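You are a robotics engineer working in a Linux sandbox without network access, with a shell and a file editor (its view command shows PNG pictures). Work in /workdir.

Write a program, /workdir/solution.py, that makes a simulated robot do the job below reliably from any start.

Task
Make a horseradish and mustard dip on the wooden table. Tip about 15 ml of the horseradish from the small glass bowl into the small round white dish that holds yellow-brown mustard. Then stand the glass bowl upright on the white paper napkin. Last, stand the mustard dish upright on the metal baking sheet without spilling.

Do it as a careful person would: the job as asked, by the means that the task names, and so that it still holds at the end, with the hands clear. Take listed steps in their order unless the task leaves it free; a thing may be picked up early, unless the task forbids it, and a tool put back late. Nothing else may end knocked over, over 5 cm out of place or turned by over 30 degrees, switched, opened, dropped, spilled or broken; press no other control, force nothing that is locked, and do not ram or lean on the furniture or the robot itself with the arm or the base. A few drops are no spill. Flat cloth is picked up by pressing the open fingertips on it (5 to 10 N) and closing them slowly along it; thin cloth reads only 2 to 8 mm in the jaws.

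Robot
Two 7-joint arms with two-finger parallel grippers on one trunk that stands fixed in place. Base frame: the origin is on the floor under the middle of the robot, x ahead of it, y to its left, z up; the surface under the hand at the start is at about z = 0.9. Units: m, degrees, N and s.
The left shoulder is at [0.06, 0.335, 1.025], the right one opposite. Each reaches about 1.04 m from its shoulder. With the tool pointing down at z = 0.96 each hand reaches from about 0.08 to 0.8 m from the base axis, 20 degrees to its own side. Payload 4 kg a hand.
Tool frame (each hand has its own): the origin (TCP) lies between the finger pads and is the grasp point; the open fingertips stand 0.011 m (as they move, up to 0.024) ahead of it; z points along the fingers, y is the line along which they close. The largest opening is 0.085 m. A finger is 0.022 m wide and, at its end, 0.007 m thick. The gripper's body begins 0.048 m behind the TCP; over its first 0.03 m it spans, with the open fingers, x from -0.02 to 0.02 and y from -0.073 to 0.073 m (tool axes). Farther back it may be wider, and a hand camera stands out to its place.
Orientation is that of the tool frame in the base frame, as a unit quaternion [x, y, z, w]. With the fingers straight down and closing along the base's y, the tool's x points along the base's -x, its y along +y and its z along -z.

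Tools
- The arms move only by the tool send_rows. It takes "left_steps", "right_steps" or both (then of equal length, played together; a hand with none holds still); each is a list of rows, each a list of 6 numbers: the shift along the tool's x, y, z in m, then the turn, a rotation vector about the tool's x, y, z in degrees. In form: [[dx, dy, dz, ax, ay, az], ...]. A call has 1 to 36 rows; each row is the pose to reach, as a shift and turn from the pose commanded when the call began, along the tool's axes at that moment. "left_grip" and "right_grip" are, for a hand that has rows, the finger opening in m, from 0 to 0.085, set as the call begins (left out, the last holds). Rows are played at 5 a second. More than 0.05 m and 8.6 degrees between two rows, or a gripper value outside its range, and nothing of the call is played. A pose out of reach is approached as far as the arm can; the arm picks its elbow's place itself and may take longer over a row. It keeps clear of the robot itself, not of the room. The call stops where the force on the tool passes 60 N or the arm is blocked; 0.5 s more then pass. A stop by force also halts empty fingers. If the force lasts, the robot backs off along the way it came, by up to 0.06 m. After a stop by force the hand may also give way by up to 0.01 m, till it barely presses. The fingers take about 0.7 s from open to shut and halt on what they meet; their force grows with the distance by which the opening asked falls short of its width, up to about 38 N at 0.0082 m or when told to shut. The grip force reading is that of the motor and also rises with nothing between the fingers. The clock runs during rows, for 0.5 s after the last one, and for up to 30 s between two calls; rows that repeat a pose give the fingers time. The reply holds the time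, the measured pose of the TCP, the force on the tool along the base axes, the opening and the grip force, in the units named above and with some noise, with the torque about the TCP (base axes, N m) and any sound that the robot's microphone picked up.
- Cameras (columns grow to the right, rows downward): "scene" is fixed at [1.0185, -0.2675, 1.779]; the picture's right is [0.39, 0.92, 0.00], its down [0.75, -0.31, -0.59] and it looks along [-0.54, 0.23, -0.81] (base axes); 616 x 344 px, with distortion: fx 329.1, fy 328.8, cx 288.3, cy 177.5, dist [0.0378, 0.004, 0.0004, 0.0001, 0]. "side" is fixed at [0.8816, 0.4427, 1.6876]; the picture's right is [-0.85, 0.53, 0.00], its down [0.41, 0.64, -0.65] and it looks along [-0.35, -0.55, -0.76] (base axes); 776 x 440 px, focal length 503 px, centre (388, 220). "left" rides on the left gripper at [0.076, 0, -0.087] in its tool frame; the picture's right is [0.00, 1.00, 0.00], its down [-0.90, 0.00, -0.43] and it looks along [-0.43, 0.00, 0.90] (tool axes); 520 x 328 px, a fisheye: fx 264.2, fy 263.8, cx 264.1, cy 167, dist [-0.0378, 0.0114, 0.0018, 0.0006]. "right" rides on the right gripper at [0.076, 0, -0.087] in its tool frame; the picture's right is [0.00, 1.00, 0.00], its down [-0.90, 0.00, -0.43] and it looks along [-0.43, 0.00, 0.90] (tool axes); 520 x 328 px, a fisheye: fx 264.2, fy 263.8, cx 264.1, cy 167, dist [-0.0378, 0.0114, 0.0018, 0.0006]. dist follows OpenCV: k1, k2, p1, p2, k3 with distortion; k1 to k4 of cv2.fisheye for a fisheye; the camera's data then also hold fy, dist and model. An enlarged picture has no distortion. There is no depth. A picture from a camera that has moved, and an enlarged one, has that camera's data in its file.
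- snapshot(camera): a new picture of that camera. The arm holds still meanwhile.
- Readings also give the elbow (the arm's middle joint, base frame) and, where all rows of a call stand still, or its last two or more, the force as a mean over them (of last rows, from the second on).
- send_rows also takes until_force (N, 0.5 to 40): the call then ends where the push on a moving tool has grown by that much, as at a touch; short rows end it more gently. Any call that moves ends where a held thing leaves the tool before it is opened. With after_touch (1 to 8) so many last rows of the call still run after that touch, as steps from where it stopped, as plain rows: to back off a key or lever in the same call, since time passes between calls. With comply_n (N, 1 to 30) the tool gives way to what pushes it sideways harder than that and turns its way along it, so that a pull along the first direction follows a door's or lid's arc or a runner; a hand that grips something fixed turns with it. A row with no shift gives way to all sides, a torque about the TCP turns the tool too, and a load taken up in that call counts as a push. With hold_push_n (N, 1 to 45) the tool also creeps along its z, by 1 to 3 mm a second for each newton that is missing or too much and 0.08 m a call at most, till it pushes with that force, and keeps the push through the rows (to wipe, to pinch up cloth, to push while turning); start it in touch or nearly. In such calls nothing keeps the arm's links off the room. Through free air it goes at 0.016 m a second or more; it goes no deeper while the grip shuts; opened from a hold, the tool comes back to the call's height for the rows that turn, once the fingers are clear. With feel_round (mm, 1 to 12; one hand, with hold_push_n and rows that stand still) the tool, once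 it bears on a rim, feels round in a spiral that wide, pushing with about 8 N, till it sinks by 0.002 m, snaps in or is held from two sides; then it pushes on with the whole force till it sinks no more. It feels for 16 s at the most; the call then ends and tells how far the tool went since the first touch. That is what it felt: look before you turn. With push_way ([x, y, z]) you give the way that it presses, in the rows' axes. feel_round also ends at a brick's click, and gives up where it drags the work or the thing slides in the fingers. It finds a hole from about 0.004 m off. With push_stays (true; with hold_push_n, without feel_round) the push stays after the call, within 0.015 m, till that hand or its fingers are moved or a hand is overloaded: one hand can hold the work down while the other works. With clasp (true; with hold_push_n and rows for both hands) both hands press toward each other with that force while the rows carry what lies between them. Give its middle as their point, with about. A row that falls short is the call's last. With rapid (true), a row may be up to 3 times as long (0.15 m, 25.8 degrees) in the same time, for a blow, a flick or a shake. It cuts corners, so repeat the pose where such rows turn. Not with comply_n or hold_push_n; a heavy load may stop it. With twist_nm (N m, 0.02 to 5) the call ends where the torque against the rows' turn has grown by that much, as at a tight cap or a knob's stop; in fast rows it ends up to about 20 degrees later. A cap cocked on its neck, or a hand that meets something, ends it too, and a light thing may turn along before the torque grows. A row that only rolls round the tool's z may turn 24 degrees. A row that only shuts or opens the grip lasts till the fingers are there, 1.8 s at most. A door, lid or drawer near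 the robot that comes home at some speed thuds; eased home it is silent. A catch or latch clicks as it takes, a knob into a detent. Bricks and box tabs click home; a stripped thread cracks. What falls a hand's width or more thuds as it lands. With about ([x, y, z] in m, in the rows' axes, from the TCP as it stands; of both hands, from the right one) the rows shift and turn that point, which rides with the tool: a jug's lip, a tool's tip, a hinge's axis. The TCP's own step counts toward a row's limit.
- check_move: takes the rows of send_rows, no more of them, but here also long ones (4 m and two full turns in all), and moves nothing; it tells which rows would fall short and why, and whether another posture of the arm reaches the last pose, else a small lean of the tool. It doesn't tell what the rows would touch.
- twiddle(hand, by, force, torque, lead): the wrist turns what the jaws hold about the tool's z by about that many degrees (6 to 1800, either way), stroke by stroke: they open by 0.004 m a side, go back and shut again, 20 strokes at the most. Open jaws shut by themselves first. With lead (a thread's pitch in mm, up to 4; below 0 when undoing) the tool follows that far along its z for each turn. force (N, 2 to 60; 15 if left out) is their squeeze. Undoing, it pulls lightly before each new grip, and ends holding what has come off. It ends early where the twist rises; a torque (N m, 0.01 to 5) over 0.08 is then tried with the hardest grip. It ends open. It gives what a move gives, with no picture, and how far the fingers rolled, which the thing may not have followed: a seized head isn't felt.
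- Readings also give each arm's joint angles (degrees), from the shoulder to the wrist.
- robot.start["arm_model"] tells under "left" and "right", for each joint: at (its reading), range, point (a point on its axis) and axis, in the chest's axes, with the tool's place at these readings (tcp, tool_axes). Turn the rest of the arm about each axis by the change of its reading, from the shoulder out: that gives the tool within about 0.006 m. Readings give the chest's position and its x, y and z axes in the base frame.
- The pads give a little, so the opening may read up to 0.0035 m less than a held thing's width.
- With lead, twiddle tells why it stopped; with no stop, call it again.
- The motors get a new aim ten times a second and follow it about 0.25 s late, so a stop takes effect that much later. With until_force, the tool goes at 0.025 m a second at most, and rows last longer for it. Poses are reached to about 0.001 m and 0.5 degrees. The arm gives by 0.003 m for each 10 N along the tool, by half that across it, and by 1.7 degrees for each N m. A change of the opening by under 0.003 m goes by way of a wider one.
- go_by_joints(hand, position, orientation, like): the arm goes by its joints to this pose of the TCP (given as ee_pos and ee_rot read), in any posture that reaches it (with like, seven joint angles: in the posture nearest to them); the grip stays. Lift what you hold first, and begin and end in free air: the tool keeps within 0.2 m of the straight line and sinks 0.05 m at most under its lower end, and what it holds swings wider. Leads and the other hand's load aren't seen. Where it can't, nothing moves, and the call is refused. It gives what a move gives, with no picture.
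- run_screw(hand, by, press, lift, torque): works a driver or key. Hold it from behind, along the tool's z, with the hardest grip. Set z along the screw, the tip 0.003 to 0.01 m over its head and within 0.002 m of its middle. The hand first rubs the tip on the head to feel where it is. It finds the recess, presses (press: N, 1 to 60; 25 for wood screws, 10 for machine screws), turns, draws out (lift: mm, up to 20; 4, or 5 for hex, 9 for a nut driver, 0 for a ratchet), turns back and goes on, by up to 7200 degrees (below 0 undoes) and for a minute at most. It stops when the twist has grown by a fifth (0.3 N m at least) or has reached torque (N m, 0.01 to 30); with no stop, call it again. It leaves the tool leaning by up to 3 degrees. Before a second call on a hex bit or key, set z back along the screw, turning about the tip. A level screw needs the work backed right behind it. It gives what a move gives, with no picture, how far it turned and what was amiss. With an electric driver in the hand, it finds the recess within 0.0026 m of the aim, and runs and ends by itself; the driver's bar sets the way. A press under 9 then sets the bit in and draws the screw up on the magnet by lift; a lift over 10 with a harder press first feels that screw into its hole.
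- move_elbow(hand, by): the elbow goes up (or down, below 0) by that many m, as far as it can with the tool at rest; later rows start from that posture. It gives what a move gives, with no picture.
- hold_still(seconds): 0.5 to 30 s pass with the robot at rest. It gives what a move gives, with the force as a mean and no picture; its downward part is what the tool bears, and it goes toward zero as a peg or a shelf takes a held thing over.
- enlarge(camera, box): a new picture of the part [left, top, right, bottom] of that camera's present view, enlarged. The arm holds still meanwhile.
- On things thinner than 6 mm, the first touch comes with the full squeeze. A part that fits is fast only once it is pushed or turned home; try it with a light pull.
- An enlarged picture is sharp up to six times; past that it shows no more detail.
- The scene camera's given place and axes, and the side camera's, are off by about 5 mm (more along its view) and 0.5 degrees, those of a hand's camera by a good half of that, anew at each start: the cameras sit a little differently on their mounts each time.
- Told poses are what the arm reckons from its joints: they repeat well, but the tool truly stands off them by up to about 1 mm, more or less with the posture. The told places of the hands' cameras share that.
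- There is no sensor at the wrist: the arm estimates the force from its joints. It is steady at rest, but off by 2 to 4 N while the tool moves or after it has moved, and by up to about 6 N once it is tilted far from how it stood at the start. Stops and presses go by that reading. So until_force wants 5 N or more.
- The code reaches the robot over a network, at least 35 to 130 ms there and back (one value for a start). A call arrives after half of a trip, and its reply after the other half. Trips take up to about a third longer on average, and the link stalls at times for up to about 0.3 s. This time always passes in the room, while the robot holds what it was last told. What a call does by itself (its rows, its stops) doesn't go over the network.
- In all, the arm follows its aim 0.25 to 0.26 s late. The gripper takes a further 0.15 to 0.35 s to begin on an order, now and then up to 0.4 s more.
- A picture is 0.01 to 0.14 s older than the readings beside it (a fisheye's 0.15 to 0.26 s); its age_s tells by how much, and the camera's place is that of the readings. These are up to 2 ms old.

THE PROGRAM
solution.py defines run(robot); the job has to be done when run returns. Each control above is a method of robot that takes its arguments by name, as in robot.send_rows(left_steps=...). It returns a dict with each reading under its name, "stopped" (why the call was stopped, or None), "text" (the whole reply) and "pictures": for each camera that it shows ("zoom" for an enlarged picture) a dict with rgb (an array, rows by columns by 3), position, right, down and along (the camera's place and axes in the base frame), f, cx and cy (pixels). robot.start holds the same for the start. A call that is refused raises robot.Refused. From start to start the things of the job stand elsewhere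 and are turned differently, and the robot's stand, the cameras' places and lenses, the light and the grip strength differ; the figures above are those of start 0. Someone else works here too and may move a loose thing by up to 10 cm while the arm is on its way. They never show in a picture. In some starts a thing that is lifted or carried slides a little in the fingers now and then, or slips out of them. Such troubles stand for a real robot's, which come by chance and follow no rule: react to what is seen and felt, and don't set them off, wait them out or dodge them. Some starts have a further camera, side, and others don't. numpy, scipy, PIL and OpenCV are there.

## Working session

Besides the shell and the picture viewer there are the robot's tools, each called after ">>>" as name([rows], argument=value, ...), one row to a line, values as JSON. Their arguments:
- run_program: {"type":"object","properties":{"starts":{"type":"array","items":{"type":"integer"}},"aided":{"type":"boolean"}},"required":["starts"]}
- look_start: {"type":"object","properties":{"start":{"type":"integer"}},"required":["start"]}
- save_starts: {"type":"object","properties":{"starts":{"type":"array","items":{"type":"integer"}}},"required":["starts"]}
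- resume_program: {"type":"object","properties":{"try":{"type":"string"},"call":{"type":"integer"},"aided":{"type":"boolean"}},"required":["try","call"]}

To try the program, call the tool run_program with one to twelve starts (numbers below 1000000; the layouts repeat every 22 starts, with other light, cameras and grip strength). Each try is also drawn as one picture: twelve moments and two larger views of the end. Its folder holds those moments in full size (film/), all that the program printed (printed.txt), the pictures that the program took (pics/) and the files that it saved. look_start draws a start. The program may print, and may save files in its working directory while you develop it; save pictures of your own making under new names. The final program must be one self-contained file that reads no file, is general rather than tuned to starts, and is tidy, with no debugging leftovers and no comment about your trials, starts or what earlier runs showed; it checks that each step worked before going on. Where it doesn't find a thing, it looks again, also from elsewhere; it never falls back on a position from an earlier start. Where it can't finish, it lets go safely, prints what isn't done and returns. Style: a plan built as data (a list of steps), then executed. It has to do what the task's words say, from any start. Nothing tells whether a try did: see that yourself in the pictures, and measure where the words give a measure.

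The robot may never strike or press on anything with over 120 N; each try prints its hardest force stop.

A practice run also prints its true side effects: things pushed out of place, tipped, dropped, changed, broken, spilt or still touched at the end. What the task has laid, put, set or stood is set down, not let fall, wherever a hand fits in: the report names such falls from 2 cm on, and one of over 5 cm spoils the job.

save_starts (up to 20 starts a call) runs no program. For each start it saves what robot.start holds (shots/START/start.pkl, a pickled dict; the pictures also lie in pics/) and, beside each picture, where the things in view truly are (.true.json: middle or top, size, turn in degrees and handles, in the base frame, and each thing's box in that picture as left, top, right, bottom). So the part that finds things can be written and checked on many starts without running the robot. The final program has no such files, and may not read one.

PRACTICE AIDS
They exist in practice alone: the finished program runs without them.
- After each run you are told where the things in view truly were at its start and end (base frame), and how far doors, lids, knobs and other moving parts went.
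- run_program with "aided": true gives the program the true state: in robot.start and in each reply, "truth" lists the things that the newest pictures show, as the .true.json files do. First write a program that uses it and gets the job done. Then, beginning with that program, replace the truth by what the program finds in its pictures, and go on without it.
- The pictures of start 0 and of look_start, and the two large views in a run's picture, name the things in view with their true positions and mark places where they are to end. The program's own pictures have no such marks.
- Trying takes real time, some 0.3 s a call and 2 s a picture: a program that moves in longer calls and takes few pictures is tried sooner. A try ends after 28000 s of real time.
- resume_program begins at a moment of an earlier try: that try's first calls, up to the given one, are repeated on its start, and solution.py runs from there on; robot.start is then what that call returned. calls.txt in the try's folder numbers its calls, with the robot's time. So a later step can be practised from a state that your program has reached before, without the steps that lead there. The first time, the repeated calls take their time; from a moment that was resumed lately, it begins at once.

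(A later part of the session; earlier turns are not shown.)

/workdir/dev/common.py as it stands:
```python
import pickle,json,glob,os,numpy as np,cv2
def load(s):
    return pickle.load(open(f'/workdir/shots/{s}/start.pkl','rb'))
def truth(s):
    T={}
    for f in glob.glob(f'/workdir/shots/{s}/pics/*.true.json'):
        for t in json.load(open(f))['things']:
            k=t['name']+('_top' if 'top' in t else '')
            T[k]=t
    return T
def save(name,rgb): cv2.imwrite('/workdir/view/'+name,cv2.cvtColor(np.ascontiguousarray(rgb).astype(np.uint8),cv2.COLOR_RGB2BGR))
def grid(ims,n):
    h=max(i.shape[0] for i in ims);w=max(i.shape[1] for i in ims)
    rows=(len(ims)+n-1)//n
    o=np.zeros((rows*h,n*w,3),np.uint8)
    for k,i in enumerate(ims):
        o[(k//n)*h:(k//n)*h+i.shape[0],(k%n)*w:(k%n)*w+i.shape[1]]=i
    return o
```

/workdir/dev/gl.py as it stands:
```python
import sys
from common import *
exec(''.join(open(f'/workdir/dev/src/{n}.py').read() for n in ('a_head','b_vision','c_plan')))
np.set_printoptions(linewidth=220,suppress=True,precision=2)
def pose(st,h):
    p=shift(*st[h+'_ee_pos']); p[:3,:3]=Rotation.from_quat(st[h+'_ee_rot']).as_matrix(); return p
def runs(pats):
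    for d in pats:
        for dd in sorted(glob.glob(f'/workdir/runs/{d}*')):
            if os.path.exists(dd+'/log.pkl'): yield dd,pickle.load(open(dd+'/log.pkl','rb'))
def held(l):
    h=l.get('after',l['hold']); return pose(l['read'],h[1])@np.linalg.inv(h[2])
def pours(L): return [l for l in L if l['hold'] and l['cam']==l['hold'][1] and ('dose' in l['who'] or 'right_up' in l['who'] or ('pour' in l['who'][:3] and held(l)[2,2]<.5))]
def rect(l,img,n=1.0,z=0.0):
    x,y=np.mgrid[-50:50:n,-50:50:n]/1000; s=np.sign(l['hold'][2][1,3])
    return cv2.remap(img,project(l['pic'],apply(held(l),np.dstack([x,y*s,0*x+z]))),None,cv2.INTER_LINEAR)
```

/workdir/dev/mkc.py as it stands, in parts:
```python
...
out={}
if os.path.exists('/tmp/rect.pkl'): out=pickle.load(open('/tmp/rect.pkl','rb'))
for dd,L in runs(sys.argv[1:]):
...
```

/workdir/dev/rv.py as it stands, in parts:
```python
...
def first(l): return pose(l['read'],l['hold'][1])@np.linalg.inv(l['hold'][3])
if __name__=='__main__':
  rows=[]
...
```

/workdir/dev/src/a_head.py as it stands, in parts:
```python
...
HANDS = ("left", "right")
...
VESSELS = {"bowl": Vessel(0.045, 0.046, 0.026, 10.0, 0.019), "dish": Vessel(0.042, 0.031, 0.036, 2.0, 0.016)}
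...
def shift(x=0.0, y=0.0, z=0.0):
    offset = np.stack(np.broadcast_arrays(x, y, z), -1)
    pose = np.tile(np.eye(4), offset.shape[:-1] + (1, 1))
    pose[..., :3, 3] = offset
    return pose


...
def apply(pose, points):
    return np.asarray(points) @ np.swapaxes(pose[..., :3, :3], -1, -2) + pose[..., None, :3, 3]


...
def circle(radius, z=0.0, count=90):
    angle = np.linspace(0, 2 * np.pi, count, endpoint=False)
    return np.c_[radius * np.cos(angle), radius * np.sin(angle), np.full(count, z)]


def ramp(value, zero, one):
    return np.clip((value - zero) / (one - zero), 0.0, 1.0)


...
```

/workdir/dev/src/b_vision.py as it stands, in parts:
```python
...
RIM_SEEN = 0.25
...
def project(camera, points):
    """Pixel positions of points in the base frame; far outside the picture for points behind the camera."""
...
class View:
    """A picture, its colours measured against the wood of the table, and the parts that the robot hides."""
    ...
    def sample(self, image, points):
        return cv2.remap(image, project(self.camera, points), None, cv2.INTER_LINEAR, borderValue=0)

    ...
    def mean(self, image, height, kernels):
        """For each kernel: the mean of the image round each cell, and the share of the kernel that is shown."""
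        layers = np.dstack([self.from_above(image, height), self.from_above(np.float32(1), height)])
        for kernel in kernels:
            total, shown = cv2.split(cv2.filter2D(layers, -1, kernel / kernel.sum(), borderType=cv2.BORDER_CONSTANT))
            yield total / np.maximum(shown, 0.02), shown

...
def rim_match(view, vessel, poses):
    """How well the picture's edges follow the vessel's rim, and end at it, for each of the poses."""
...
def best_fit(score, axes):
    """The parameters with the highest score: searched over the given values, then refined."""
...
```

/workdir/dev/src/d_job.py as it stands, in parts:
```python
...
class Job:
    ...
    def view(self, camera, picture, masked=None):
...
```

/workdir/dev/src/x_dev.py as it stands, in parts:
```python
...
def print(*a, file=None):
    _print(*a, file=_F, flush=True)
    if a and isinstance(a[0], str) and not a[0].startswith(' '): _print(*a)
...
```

View /workdir/view/sheet.png

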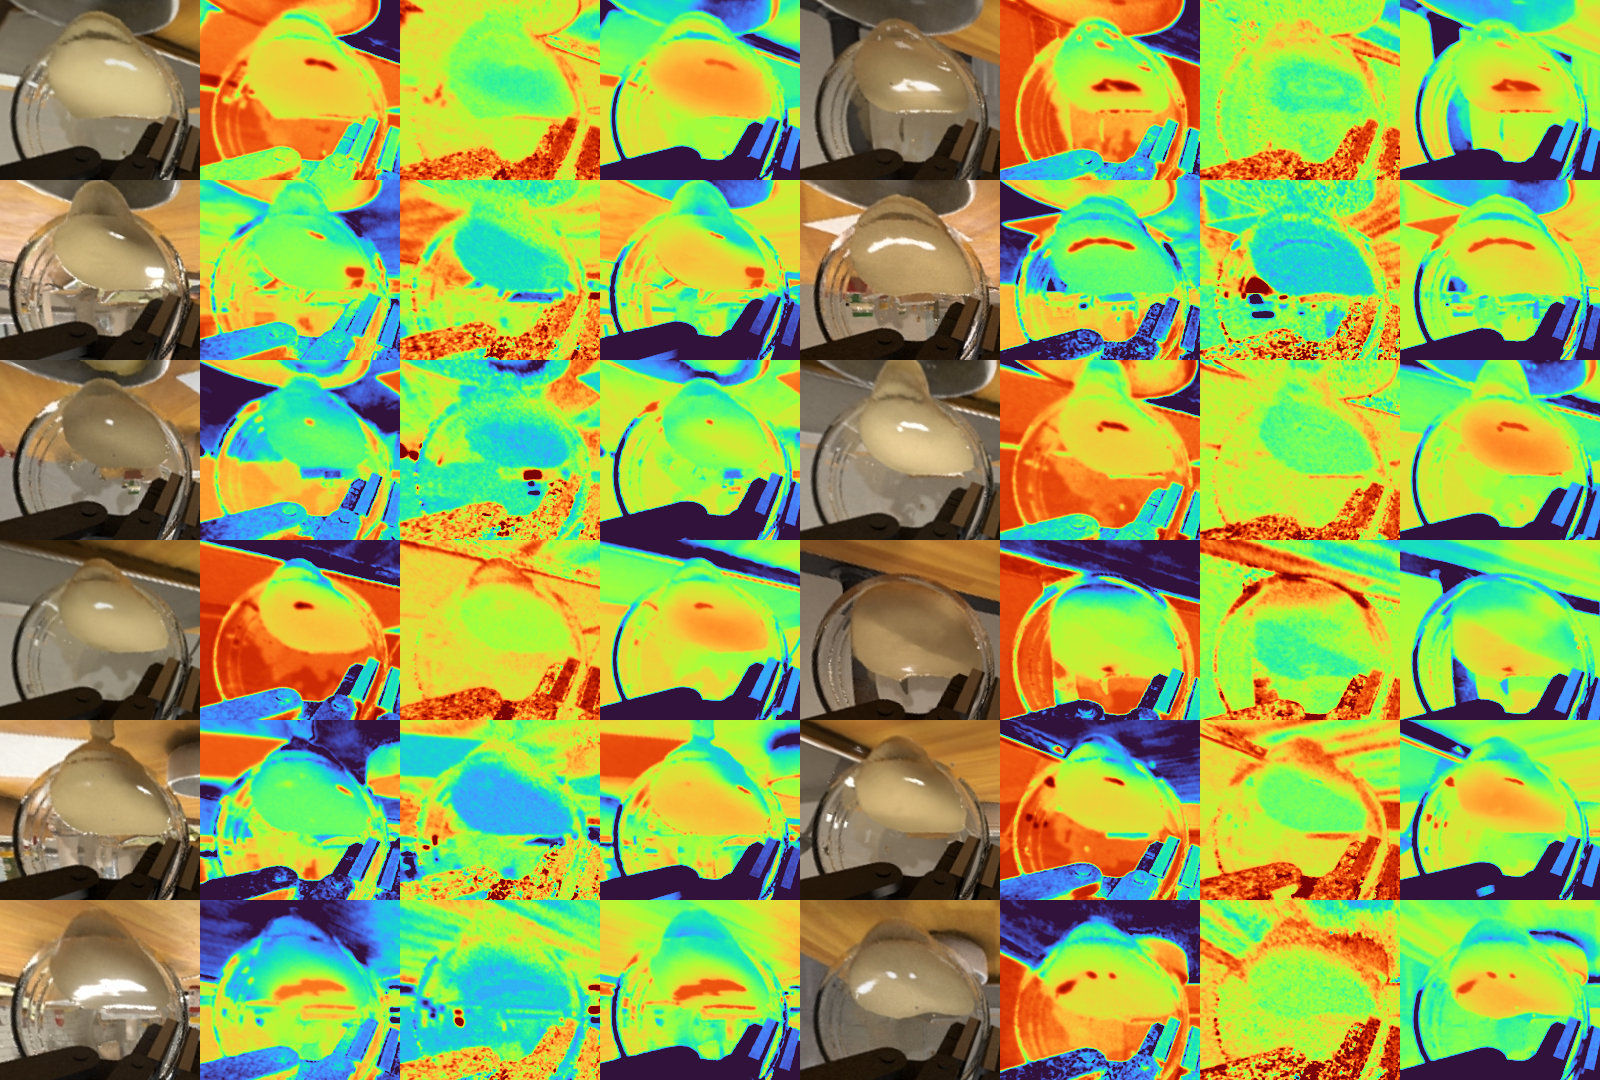

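```bash
cd /workdir/dev; cat > dp.py <<'E'
from gl import *
D=pickle.load(open('/tmp/rect.pkl','rb'))
ANG=np.radians(np.arange(-100,56,4)); RAD=np.arange(4,44,.5); C=(-24,8)
X=C[0]+np.outer(np.cos(ANG),RAD); Y=C[1]+np.outer(np.sin(ANG),RAD)
def pol(im): return cv2.remap(im.astype(np.float32),((Y+50)*2).astype(np.float32),((X+60)*2).astype(np.float32),1)
def trace(f,P=dict()):
    pale,tint,light=(cv2.GaussianBlur(pol(f[k]),(0,0),.8) for k in ('pale','tint','light'))
    blue=pol(f['rgb'][...,2])
    seed=(RAD<11)&(X>-26); seed&=pale<np.percentile(pale[seed],60)
    dp,dt,dl=(i-np.median(i[seed]) for i in (pale,tint,light))
    glare=cv2.GaussianBlur(cv2.dilate(np.float32(blue>200),np.ones((3,7))),(0,0),1)
    # paler only as far as a highlight explains it
    off=np.hypot(np.maximum(dp-0.25*np.maximum(dl,0),-dp/2)/.12,np.maximum(dt,-dt/1.5)/.03)
    like=(1-ramp(off,.6,1.4))*ramp(dl,-1.2,-.8)
    like=like*(1-glare)+.6*glare
    g=np.sqrt(sum((np.gradient(i,axis=1)/s)**2 for i,s in ((pale,.04),(tint,.015),(light,.06))))
    edge=g**2/(1+g**2)*(1-glare)
    S=np.cumsum(like-.5-.5*edge,1)*.5+2.0*edge
    # dp
    jump=.25*((RAD[:,None]-RAD[None])**2)*(25/RAD[:,None])**2*.5
    tot=S[0]; back=[]
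    for s in S[1:]:
        c=tot[None]-jump; back.append(c.argmax(1)); tot=s+c.max(1)
    k=[tot.argmax()]
    for b in back[::-1]: k.append(b[k[-1]])
    r=RAD[k[::-1]]
    return r,like,edge
if __name__=='__main__':
    rows=[]; idx=eval(sys.argv[1])
    for k,fr in D.items():
        if not any(k.startswith(p) for p in sys.argv[2:]): continue
        A=[]
        for i,f in enumerate(fr):
            r,like,edge=trace(f); A.append((r**2).sum()/2*np.radians(4))
            if i-len(fr) in idx:
                im=f['rgb'][10:160].copy(); p=np.c_[(C[1]+r*np.sin(ANG)+50)*2,(C[0]+r*np.cos(ANG)+60)*2-10].round().astype(np.int32)
                cv2.polylines(im,[p],False,(255,0,0),1); cv2.putText(im,f"{k[1:3]}/{k[9:]} t{f['tilt']} {A[-1]:.0f}",(3,12),0,.4,(255,0,255),1); rows.append(im)
        print(k,np.array(A[6:]).round().astype(int))
    save('sheet.png',grid(rows,len(idx)))
E
python dp.py '[-13,-11,-9,-7,-6,-5,-4,-3]' 016 017
```

```text
016_start2 [1773 1846 1821 1717 1549 1543 1539 1545 1512 1502 1462 1299 1175 1102 1242 1251]
016_start3 [1443 1438 1480 1471 1387 1396 1337 1194 1408 1071 1341 1320 1096 1882 1355 1371]
016_start4 [1544 1536 1550 1578 1547 1516 1506 1213 1478 1194 1106  938  880  716  764 1155]
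016_start5 [1621 1671 1676 1622 1595 1664 1515 1489 1509 1500 1443 1302 1310  963 1050 1376]
016_start6 [1346 1444 1353 1444 1448 1384 1379 1237 1097  979  760  877  777  609  722 1013]
016_start7 [1721 1593 1786 1707 1899 1779 1538 1067  978  900  780  957  963  824 1235 1258]
017_start2 [1483 1467 1457 1442 1441 1427 1434 1243 1097 1019  976  950  775  769 1024 1170]
017_start3 [1548 1550 1557 1554 1567 1544 1391 1436 1441 1355 1371 1645 1596 1666 1530 1671]
017_start4 [1529 1450 1540 1356 1353 1330 1306 1297 1367 1412 1411 1270 1114  991  836 1312]
017_start5 [1449 1434 1553 1565 1551 1526 1411 1391 1175 1236 1110  963  959  817  893 1104]
017_start6 [1518 1531 1519 1437 1425 1443 1477 1379 1391 1100 1089 1605 1666 1411  891 1107]
017_start7 [1740 1730 1695 1671 1542 1516 1499 1458 1494 1426 1372 1696  972 1074 1243 1311]
```

View /workdir/view/sheet.png

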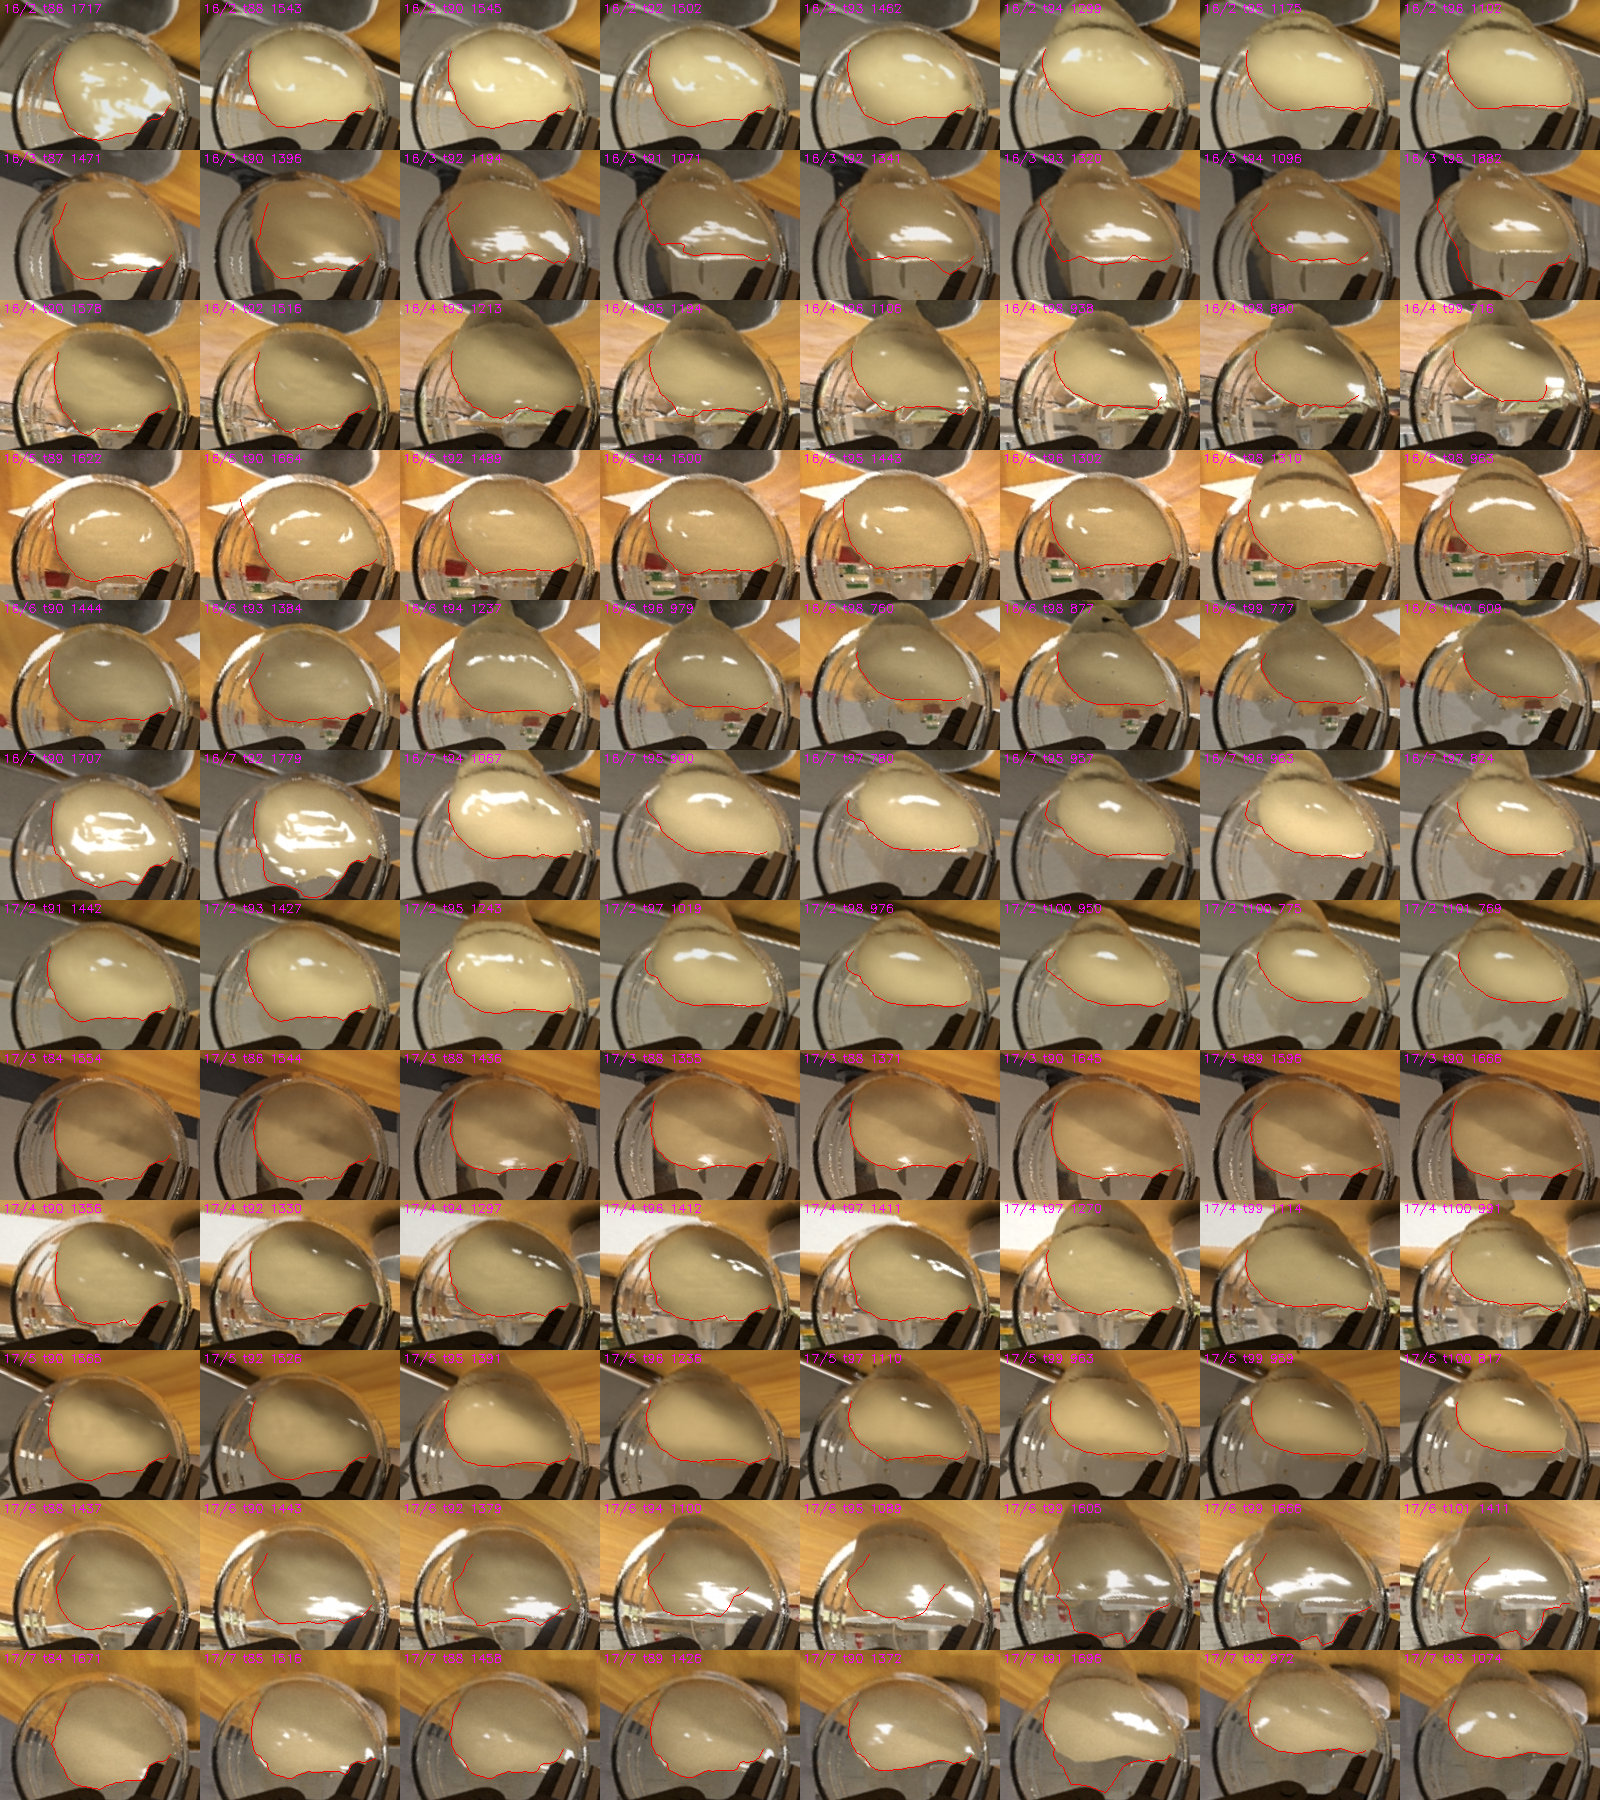

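```bash
cd /workdir/dev; cat > th2.py <<'E'
from gl import *
def fit_h(view, vessel, tool, grasp, margin, w=(2,6,2)):
    def score(trials):
        return rim_match(view, vessel, tool @ shift(*trials.T) @ np.linalg.inv(grasp)) - np.linalg.norm(trials * w, axis=1)
    change, match = best_fit(score, (np.arange(-0.012, 0.0121, 0.002), np.arange(-0.002, 0.0021, 0.002), np.arange(-0.008, 0.0201, 0.002)))
    return (grasp @ shift(*-change) if match > max(score(np.zeros((1, 3)))[0] + margin, RIM_SEEN) else grasp), match, score(np.zeros((1, 3)))[0]
for dd,L in runs(sys.argv[2:]):
    out=[]; g=None
    for i,l in enumerate(L):
        if l['hold'] is None and 'take' in l['who'][:2] and l['read'][l['cam']+'_width']<.012 if l['cam'] in HANDS else False:
            nx=L[i+1]
            if not nx['hold']: continue
            n,h,_,f,_=nx['hold']; g,m,m0=fit_h(View(l['pic']),VESSELS[n],pose(l['read'],h),f,0.); g0=g
            out.append('\n  %s bias %s m%.2f:'%(n,(1000*(np.linalg.inv(g)@f)[:3,3]).round(),m)); continue
        if not l['hold'] or l['cam']!=l['hold'][1] or g is None: continue
        n,h,_,first,bias=l['hold']; x=l['truth'].get(n); T=pose(l['read'],h); gb=g
        g,m,m0=fit_h(View(l['pic']),VESSELS[n],T,g,float(sys.argv[1]))
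        if not x: continue
        P=T@np.linalg.inv(first); d=1000*T[:3,:3].T@(np.array(x['centre'])-apply(P,[[0,0,-VESSELS[n].height/2]])[0])
        e=1000*(np.linalg.inv(g)@g0)[:3,3]
        if g is not gb or i%6==0 or i>=len(L)-3: out.append('%s%d(%.0f,%.0f|%.0f,%.0f)'%('*' if g is not gb else '',i,e[0],e[2],d[0],d[2]))
    print(dd[-10:],' '.join(out))
E
python th2.py 0.06 016 017
```

```text
016_start2 
  bowl bias [ 1.  2. -1.] m0.52: *6(-2,3|2,1) *10(-1,3|1,1) 12(-1,3|2,1) 18(-1,3|1,0) 24(-1,3|2,0) *29(-1,2|2,1) 
  dish bias [ 1.  3. -4.] m0.55: *41(-1,3|0,-1)
016_start3 
  bowl bias [ 3.  1. -2.] m0.57: 6(0,0|1,1) *7(-0,5|1,3) 12(-0,5|2,4) *16(1,1|2,3) *18(1,-1|2,3) *19(2,-1|2,3) 24(2,-1|2,3) *28(1,5|2,7) *29(-2,12|0,11) 
  dish bias [ 5. -1.  2.] m0.49: *41(-3,4|6,3)
016_start4 
  bowl bias [ 5. -1. -6.] m0.54: 6(0,-0|1,1) *7(-1,1|1,0) 12(-1,1|0,0) *13(-1,3|1,1) 18(-1,3|1,0) 24(-1,3|0,1) 
  dish bias [ 6. -4. -3.] m0.68: *41(-4,-0|5,1)
016_start5 
  bowl bias [ 5. -2. -6.] m0.51: *5(0,-3|0,1) 6(0,-3|2,1) *8(-0,-2|0,2) 12(-0,-2|0,2) 18(-0,-2|1,1) 24(-0,-2|0,2) *28(1,-2|2,1) 
  dish bias [11. -1. -9.] m0.63: 
  dish bias [10. -2.  2.] m0.54: *49(1,-3|5,1) 50(1,-3|5,1)
016_start6 
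  bowl bias [ 1. -2.  8.] m0.43: *5(-1,-4|0,0) *6(3,-8|0,1) *7(1,-7|-0,-0) 12(1,-7|1,-0) 18(1,-7|0,0) *20(2,-7|0,1) 24(2,-7|0,0) 
  dish bias [10. -0. -2.] m0.65: 41(0,0|7,1)
016_start7 
  bowl bias [ 3.  1. -6.] m0.62: 6(0,0|0,1) 12(0,0|1,0) *17(1,0|1,0) 18(1,0|0,1) 24(1,0|2,2) *27(1,5|2,2) *29(2,3|3,4) 
  dish bias [12. -4. -9.] m0.63: *40(-0,1|6,1) *41(-10,-1|-2,4)
017_start2 
  bowl bias [-1.  2.  0.] m0.54: 6(0,0|1,1) *11(1,2|0,0) 12(1,2|1,0) 18(1,2|1,1) *24(1,1|1,0) *28(-0,2|1,1) 29(-0,2|0,0)
017_start3 
  bowl bias [ 2. -2. -1.] m0.56: *5(-0,0|1,1) *6(1,-2|1,1) *7(1,-1|1,3) 12(1,-1|2,2) 18(1,-1|2,3) 24(1,-1|3,4) *26(4,-1|3,4) *27(1,-0|4,4) *28(2,2|3,4) 29(2,2|2,4)
017_start4 
  bowl bias [ 4. -1. -5.] m0.52: 6(0,0|1,2) *8(-1,1|1,1) 12(-1,1|1,1) *18(-4,2|1,1) *23(-1,2|0,1) 24(-1,2|2,0) *28(0,1|2,1) 29(0,1|2,2)
017_start5 
  bowl bias [ 4.  1. -3.] m0.61: 6(0,-0|0,-0) *7(1,2|-0,-0) 12(1,2|1,0) 18(1,2|1,-0) 24(1,2|1,-0) *28(1,-1|1,0) *29(1,1|1,0)
017_start6 
  bowl bias [ 3. -0. -0.] m0.67: 6(0,-0|0,-0) *7(-1,2|0,0) *8(1,0|2,1) 12(1,0|2,2) *18(1,2|2,1) 24(1,2|2,1) *26(-1,2|2,2) *28(2,10|5,6) *29(-3,18|3,13)
017_start7 
  bowl bias [ 2.  4. -3.] m0.58: 
  bowl bias [ 3. -0. -6.] m0.52: *11(0,-2|1,-1) 12(0,-2|1,0) 
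  bowl bias [ 2.  3. -2.] m0.56: 18(0,-0|1,1) *20(1,-2|2,0) *23(0,-3|1,0) 24(0,-3|2,0) *28(0,-2|1,0) 30(0,-2|1,0) 36(0,-2|1,-0) *40(2,-0|3,2) *41(3,0|2,3) *42(3,3|3,5)
```

```bash
cd /workdir/dev; cat > th3.py <<'E'
from gl import *
def along(view,poses,radius,z=0.):
    pixels = project(view.camera, apply(poses, circle(radius,z)))
    x, y = np.moveaxis(np.roll(pixels, 1, axis=1) - np.roll(pixels, -1, axis=1), -1, 0)
    cos, sin = cv2.split(cv2.remap(view.edges, pixels, None, cv2.INTER_LINEAR, borderValue=0))
    return ((cos * (y * y - x * x) - sin * 2 * x * y) / (x * x + y * y + 1e-6))
rows=[]
for dd,L in runs(sys.argv[1:]):
    acc=[];ims=[]
    for i,l in enumerate(L):
        if not l['hold'] or l['cam']!=l['hold'][1] or l['hold'][0]!='bowl': continue
        n,h,_,first,bias=l['hold']; x=l['truth'].get(n); T=pose(l['read'],h)
        if not x: continue
        P=T@np.linalg.inv(first); d=np.array(x['centre'])-apply(P,[[0,0,-.023]])[0]
        if np.linalg.norm(d)>.003: continue
        v=View(l['pic']); R=np.arange(.030,.056,.00025)
        acc.append([along(v,P[None],r)[0] for r in R])
        pts=apply(P,np.stack([circle(r,0,360) for r in R])); ims.append(v.sample(l['pic']['rgb'],pts))
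    a=np.mean(acc,0); rows+= [cv2.resize(np.dstack([255*ramp(a,0,1)]*3),(360,len(R))),ims[0],ims[len(ims)//2],ims[-1]]
save('sheet.png',grid(rows,4))
E
python th3.py 016 017
```

```text
(no output)
```

View /workdir/view/sheet.png

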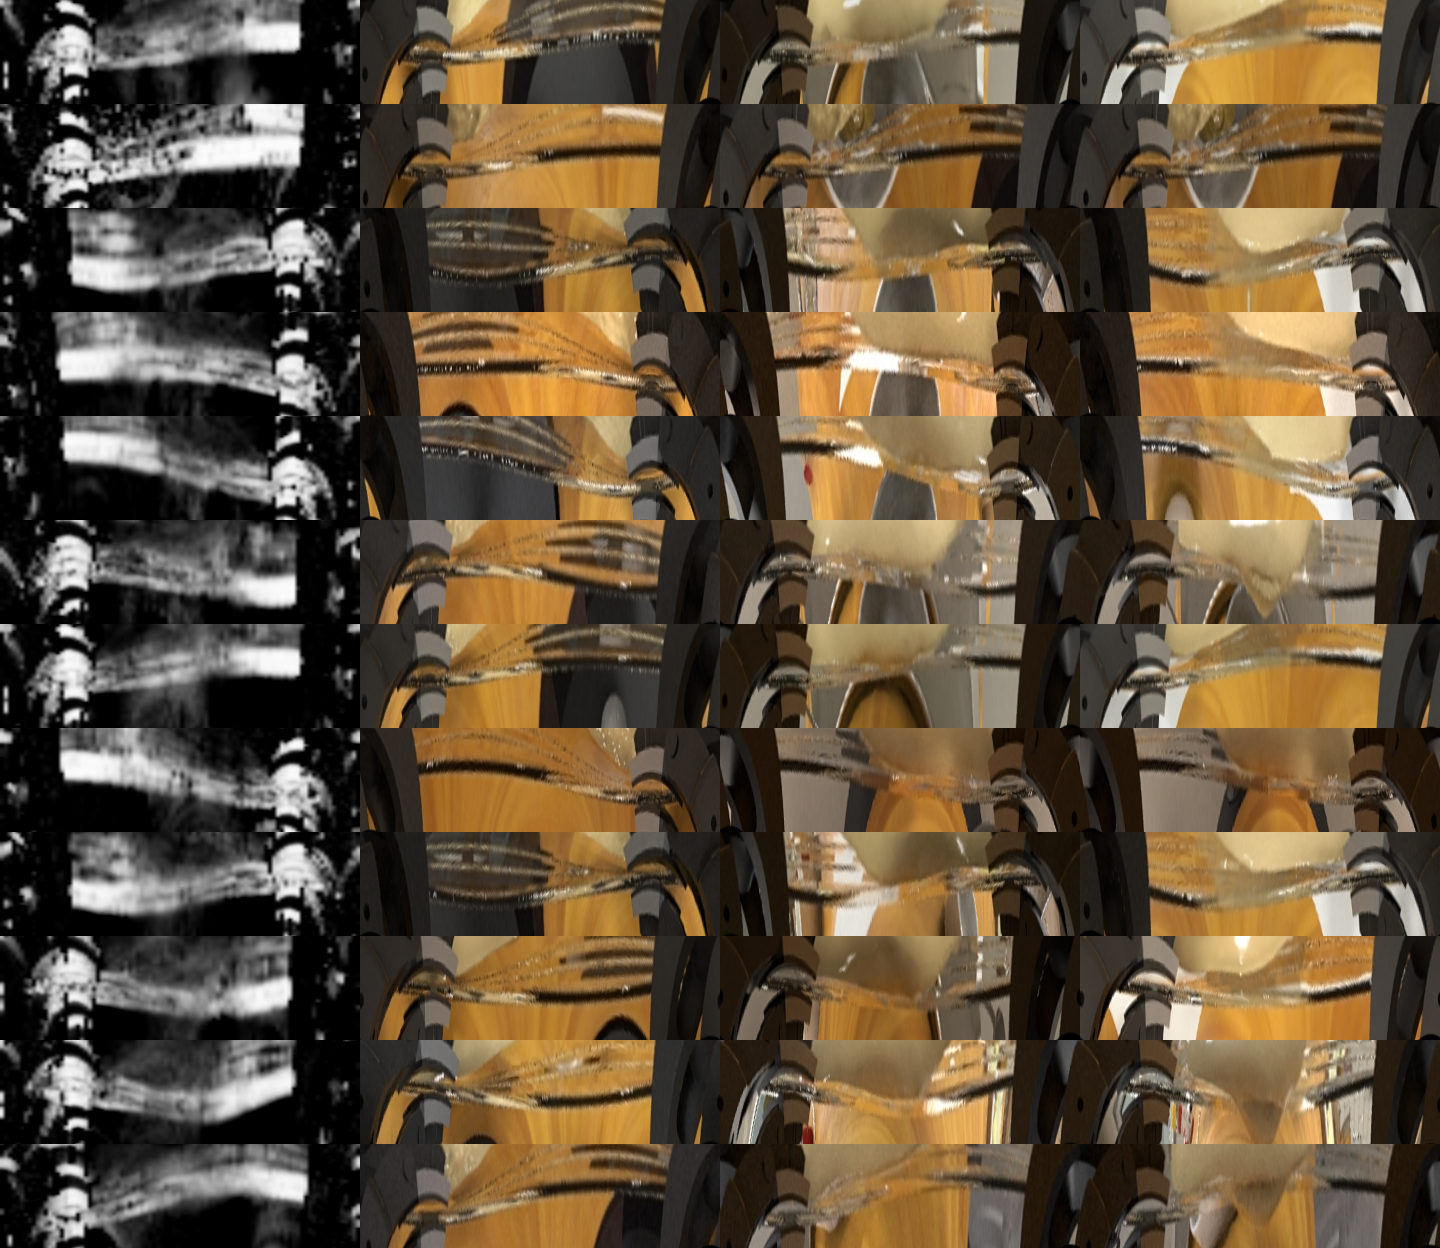

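```bash
cd /workdir/dev; cat > th4.py <<'E'
from gl import *
def rim_m(view, vessel, poses, arc, dr, do, wo):
    def along(radius):
        pixels = project(view.camera, apply(poses, circle(radius)))
        x, y = np.moveaxis(np.roll(pixels, 1, axis=1) - np.roll(pixels, -1, axis=1), -1, 0)
        cos, sin = cv2.split(cv2.remap(view.edges, pixels, None, cv2.INTER_LINEAR, borderValue=0))
        return ((cos * (y * y - x * x) - sin * 2 * x * y) / (x * x + y * y + 1e-6))[:,arc].mean(1)
    return along(vessel.radius - dr) - wo * along(vessel.radius + do)
def fit_h(view, vessel, tool, grasp, margin, P, ys):
    p=apply(np.linalg.inv(grasp),circle(vessel.radius))
    arc=np.linalg.norm(p-[0,0,.005],axis=1)>P['ex']
    arc&=(p[:,0]>P['xm'])|(p[:,2]>.03)
    def score(trials):
        return rim_m(view, vessel, tool @ shift(*trials.T) @ np.linalg.inv(grasp),arc,P['dr'],P['do'],P['wo']) - np.linalg.norm(trials * P['w'], axis=1)
    if ys: change, match = best_fit(score, (np.arange(-0.012, 0.0121, 0.002), np.arange(-0.004, 0.0041, 0.002), np.arange(-0.008, 0.0081, 0.002)))
    else:
        f=lambda t: np.c_[t[:,0],0*t[:,0],t[:,1]]
        change, match = best_fit(lambda t: score(f(t)), (np.arange(-0.012, 0.0121, 0.002), np.arange(-0.008, 0.0201, 0.002))); change=f(change[None])[0]
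    return (grasp @ shift(*-change) if match > max(score(np.zeros((1, 3)))[0] + margin, RIM_SEEN) else grasp), match
DATA=[]
for dd,L in runs(['016','017']):
    for i,l in enumerate(L):
        if l['cam'] not in HANDS: continue
        if l['hold'] is None and 'take' in l['who'][:2] and l['read'][l['cam']+'_width']<.012:
            if L[i+1]['hold']: v=View(l['pic']); v.edges; n,h,_,f,_=L[i+1]['hold']; DATA.append((dd[-10:],i,True,n,pose(l['read'],h),f,v,None))
        elif l['hold'] and l['cam']==l['hold'][1] and l['truth'].get(l['hold'][0]):
            n,h,_,f,_=l['hold']; T=pose(l['read'],h); P=T@np.linalg.inv(f); d=T[:3,:3].T@(np.array(l['truth'][n]['centre'])-apply(P,[[0,0,-VESSELS[n].height/2]])[0])
            v=View(l['pic']); v.edges; DATA.append((dd[-10:],i,False,n,T,f,v,d))
def ev(verbose=False,**k):
    P=dict(ex=0,xm=-1,dr=.001,do=.003,wo=.5,w=np.array([2,6,2]),margin=.06); P.update(k); E={'bowl':[],'dish':[]}; B=[]; ch=0
    for r,i,new,n,T,f,v,d in DATA:
        if new: g,m=fit_h(v,VESSELS[n],T,f,0,P,True); g0=g; B+=[(np.linalg.inv(g)@f)[:3,3]]*(n=='bowl'); d0=None; continue
        gb=g; g,m=fit_h(v,VESSELS[n],T,g,P['margin'],P,False); ch+=g is not gb; e=(np.linalg.inv(g)@g0)[:3,3]
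        if d0 is None: d0=d
        E[n].append(np.linalg.norm((e-(d-d0*(n=='dish')))[[0,2]]))
        if verbose and (g is not gb or E[n][-1]>.004): print(r,i,n,(1000*e).round(),(1000*d).round(),round(m,2))
    print(k,'changes',ch,'bias',(1000*np.mean(B,0)).round(1),(1000*np.std(B,0)).round(1),{n:(1000*np.percentile(e,[50,90,100])).round(1).tolist() for n,e in E.items()})
if __name__=='__main__':
  ev()
  for ex in (.02,.03): 
    for dr,do in ((.001,.003),(.002,.001),(.002,.002)):
        ev(ex=ex,xm=0.,dr=dr,do=do); ev(ex=ex,xm=0.,dr=dr,do=do,w=np.array([6,6,6]),wo=1)
E
time python th4.py
```

```text
{} changes 45 bias [ 3.1  0.3 -3.5] [1.7 2.7 2.7] {'bowl': [2.2, 3.9, 7.0], 'dish': [0.0, 4.1, 4.7]}
{'ex': 0.02, 'xm': 0.0, 'dr': 0.001, 'do': 0.003} changes 75 bias [ 2.6  0.3 -2.5] [1.8 2.5 3.6] {'bowl': [2.8, 8.5, 22.2], 'dish': [0.0, 4.1, 5.3]}
{'ex': 0.02, 'xm': 0.0, 'dr': 0.001, 'do': 0.003, 'w': array([6, 6, 6]), 'wo': 1} changes 76 bias [ 2.6  0.4 -2. ] [1.5 2.6 2.7] {'bowl': [2.6, 6.7, 20.0], 'dish': [0.0, 5.6, 6.3]}
{'ex': 0.02, 'xm': 0.0, 'dr': 0.002, 'do': 0.001} changes 82 bias [ 4.9  0.7 -6. ] [1.4 3.4 2.3] {'bowl': [2.4, 7.4, 16.8], 'dish': [0.0, 4.2, 5.3]}
{'ex': 0.02, 'xm': 0.0, 'dr': 0.002, 'do': 0.001, 'w': array([6, 6, 6]), 'wo': 1} changes 76 bias [ 4.9  0.9 -5.7] [1.3 3.2 2.3] {'bowl': [2.0, 6.6, 10.9], 'dish': [0.0, 4.5, 5.1]}
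{'ex': 0.02, 'xm': 0.0, 'dr': 0.002, 'do': 0.002} changes 82 bias [ 3.8  0.5 -2.5] [1.4 2.7 3.1] {'bowl': [2.9, 7.7, 19.3], 'dish': [0.0, 5.0, 5.8]}
{'ex': 0.02, 'xm': 0.0, 'dr': 0.002, 'do': 0.002, 'w': array([6, 6, 6]), 'wo': 1} changes 81 bias [ 3.8  0.1 -2.7] [1.7 2.9 3.1] {'bowl': [2.1, 5.7, 19.4], 'dish': [0.0, 4.6, 6.5]}
{'ex': 0.03, 'xm': 0.0, 'dr': 0.001, 'do': 0.003} changes 92 bias [ 2.2  0.8 -1.1] [1.7 2.6 3.6] {'bowl': [3.1, 8.5, 20.4], 'dish': [0.0, 4.8, 5.3]}
{'ex': 0.03, 'xm': 0.0, 'dr': 0.001, 'do': 0.003, 'w': array([6, 6, 6]), 'wo': 1} changes 93 bias [ 2.2  0.8 -1.1] [1.3 2.5 2.7] {'bowl': [2.3, 7.4, 20.1], 'dish': [0.0, 4.6, 5.2]}
{'ex': 0.03, 'xm': 0.0, 'dr': 0.002, 'do': 0.001} changes 94 bias [ 4.4  0.8 -4.3] [1.3 2.8 2.6] {'bowl': [2.5, 8.3, 21.7], 'dish': [0.0, 4.6, 5.6]}
{'ex': 0.03, 'xm': 0.0, 'dr': 0.002, 'do': 0.001, 'w': array([6, 6, 6]), 'wo': 1} changes 93 bias [ 4.5  0.7 -4.5] [1.5 3.  3. ] {'bowl': [2.1, 6.6, 20.6], 'dish': [0.8, 4.2, 6.1]}
{'ex': 0.03, 'xm': 0.0, 'dr': 0.002, 'do': 0.002} changes 96 bias [ 3.6  0.6 -2.1] [1.2 2.4 2.9] {'bowl': [2.9, 8.5, 19.3], 'dish': [0.0, 4.8, 5.2]}
{'ex': 0.03, 'xm': 0.0, 'dr': 0.002, 'do': 0.002, 'w': array([6, 6, 6]), 'wo': 1} changes 85 bias [ 3.4  0.6 -1.6] [1.2 2.3 2.7] {'bowl': [2.1, 7.4, 21.0], 'dish': [0.0, 4.8, 5.5]}
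real	1m32.457s
user	1m28.487s
sys	0m3.128s
```

```bash
cd /workdir/dev; cat > th5.py <<'E'
from th4 import *
for dr,do,wo in ((.001,.003,.5),(.001,.003,1),(.0015,.002,.7),(.002,.002,.7),(.0005,.003,.7)):
  for w,m in ((3,.09),(8,.05),(8,.08)):
    ev(dr=dr,do=do,wo=wo,w=np.array([w,w,w]),margin=m)
E
time python th5.py
```

```text
{'dr': 0.001, 'do': 0.003, 'wo': 0.5, 'w': array([3, 3, 3]), 'margin': 0.09} changes 21 bias [ 3.1  0.6 -3.5] [1.7 2.9 2.6] {'bowl': [1.7, 4.3, 7.4], 'dish': [0.0, 4.1, 4.7]}
{'dr': 0.001, 'do': 0.003, 'wo': 0.5, 'w': array([8, 8, 8]), 'margin': 0.05} changes 35 bias [ 2.7  0.2 -2.9] [1.8 2.4 2.7] {'bowl': [2.2, 3.6, 7.4], 'dish': [0.0, 4.1, 4.3]}
{'dr': 0.001, 'do': 0.003, 'wo': 0.5, 'w': array([8, 8, 8]), 'margin': 0.08} changes 25 bias [ 2.7  0.2 -2.9] [1.8 2.4 2.7] {'bowl': [1.9, 3.8, 7.3], 'dish': [0.0, 4.1, 4.3]}
{'dr': 0.001, 'do': 0.003, 'wo': 1, 'w': array([3, 3, 3]), 'margin': 0.09} changes 27 bias [ 3.3  0.3 -4.2] [1.7 3.3 2.7] {'bowl': [1.9, 3.4, 10.0], 'dish': [0.0, 4.1, 4.4]}
{'dr': 0.001, 'do': 0.003, 'wo': 1, 'w': array([8, 8, 8]), 'margin': 0.05} changes 55 bias [ 3.1 -0.  -3.8] [1.6 2.9 2.7] {'bowl': [2.0, 3.7, 15.0], 'dish': [0.0, 4.1, 4.3]}
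{'dr': 0.001, 'do': 0.003, 'wo': 1, 'w': array([8, 8, 8]), 'margin': 0.08} changes 33 bias [ 3.1 -0.  -3.8] [1.6 2.9 2.7] {'bowl': [2.0, 3.4, 10.0], 'dish': [0.0, 4.1, 4.3]}
{'dr': 0.0015, 'do': 0.002, 'wo': 0.7, 'w': array([3, 3, 3]), 'margin': 0.09} changes 30 bias [ 4.1  0.5 -4.9] [1.7 3.4 2.6] {'bowl': [2.2, 3.8, 7.7], 'dish': [0.0, 4.0, 4.3]}
{'dr': 0.0015, 'do': 0.002, 'wo': 0.7, 'w': array([8, 8, 8]), 'margin': 0.05} changes 49 bias [ 3.8  0.4 -4.4] [1.7 3.1 2.5] {'bowl': [2.1, 3.3, 7.9], 'dish': [0.0, 4.1, 4.3]}
{'dr': 0.0015, 'do': 0.002, 'wo': 0.7, 'w': array([8, 8, 8]), 'margin': 0.08} changes 31 bias [ 3.8  0.4 -4.4] [1.7 3.1 2.5] {'bowl': [2.2, 3.8, 8.1], 'dish': [0.0, 4.1, 4.3]}
{'dr': 0.002, 'do': 0.002, 'wo': 0.7, 'w': array([3, 3, 3]), 'margin': 0.09} changes 29 bias [ 4.6  0.3 -5.2] [1.6 3.2 2. ] {'bowl': [2.1, 3.4, 5.6], 'dish': [0.0, 4.0, 4.4]}
{'dr': 0.002, 'do': 0.002, 'wo': 0.7, 'w': array([8, 8, 8]), 'margin': 0.05} changes 44 bias [ 4.3  0.6 -4.6] [1.5 2.5 2.2] {'bowl': [2.2, 3.5, 9.3], 'dish': [0.0, 4.1, 4.3]}
{'dr': 0.002, 'do': 0.002, 'wo': 0.7, 'w': array([8, 8, 8]), 'margin': 0.08} changes 30 bias [ 4.3  0.6 -4.6] [1.5 2.5 2.2] {'bowl': [1.9, 4.5, 9.3], 'dish': [0.0, 4.1, 4.3]}
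{'dr': 0.0005, 'do': 0.003, 'wo': 0.7, 'w': array([3, 3, 3]), 'margin': 0.09} changes 30 bias [ 2.7  0.2 -3.7] [1.6 3.2 2.5] {'bowl': [2.2, 3.5, 7.5], 'dish': [0.0, 3.9, 4.2]}
{'dr': 0.0005, 'do': 0.003, 'wo': 0.7, 'w': array([8, 8, 8]), 'margin': 0.05} changes 48 bias [ 2.5 -0.  -3.3] [1.6 3.  2.5] {'bowl': [2.1, 3.1, 7.8], 'dish': [0.0, 3.7, 4.3]}
{'dr': 0.0005, 'do': 0.003, 'wo': 0.7, 'w': array([8, 8, 8]), 'margin': 0.08} changes 29 bias [ 2.5 -0.  -3.3] [1.6 3.  2.5] {'bowl': [2.1, 3.5, 7.6], 'dish': [0.0, 3.7, 4.3]}
real	1m42.972s
user	1m38.961s
sys	0m3.001s
```

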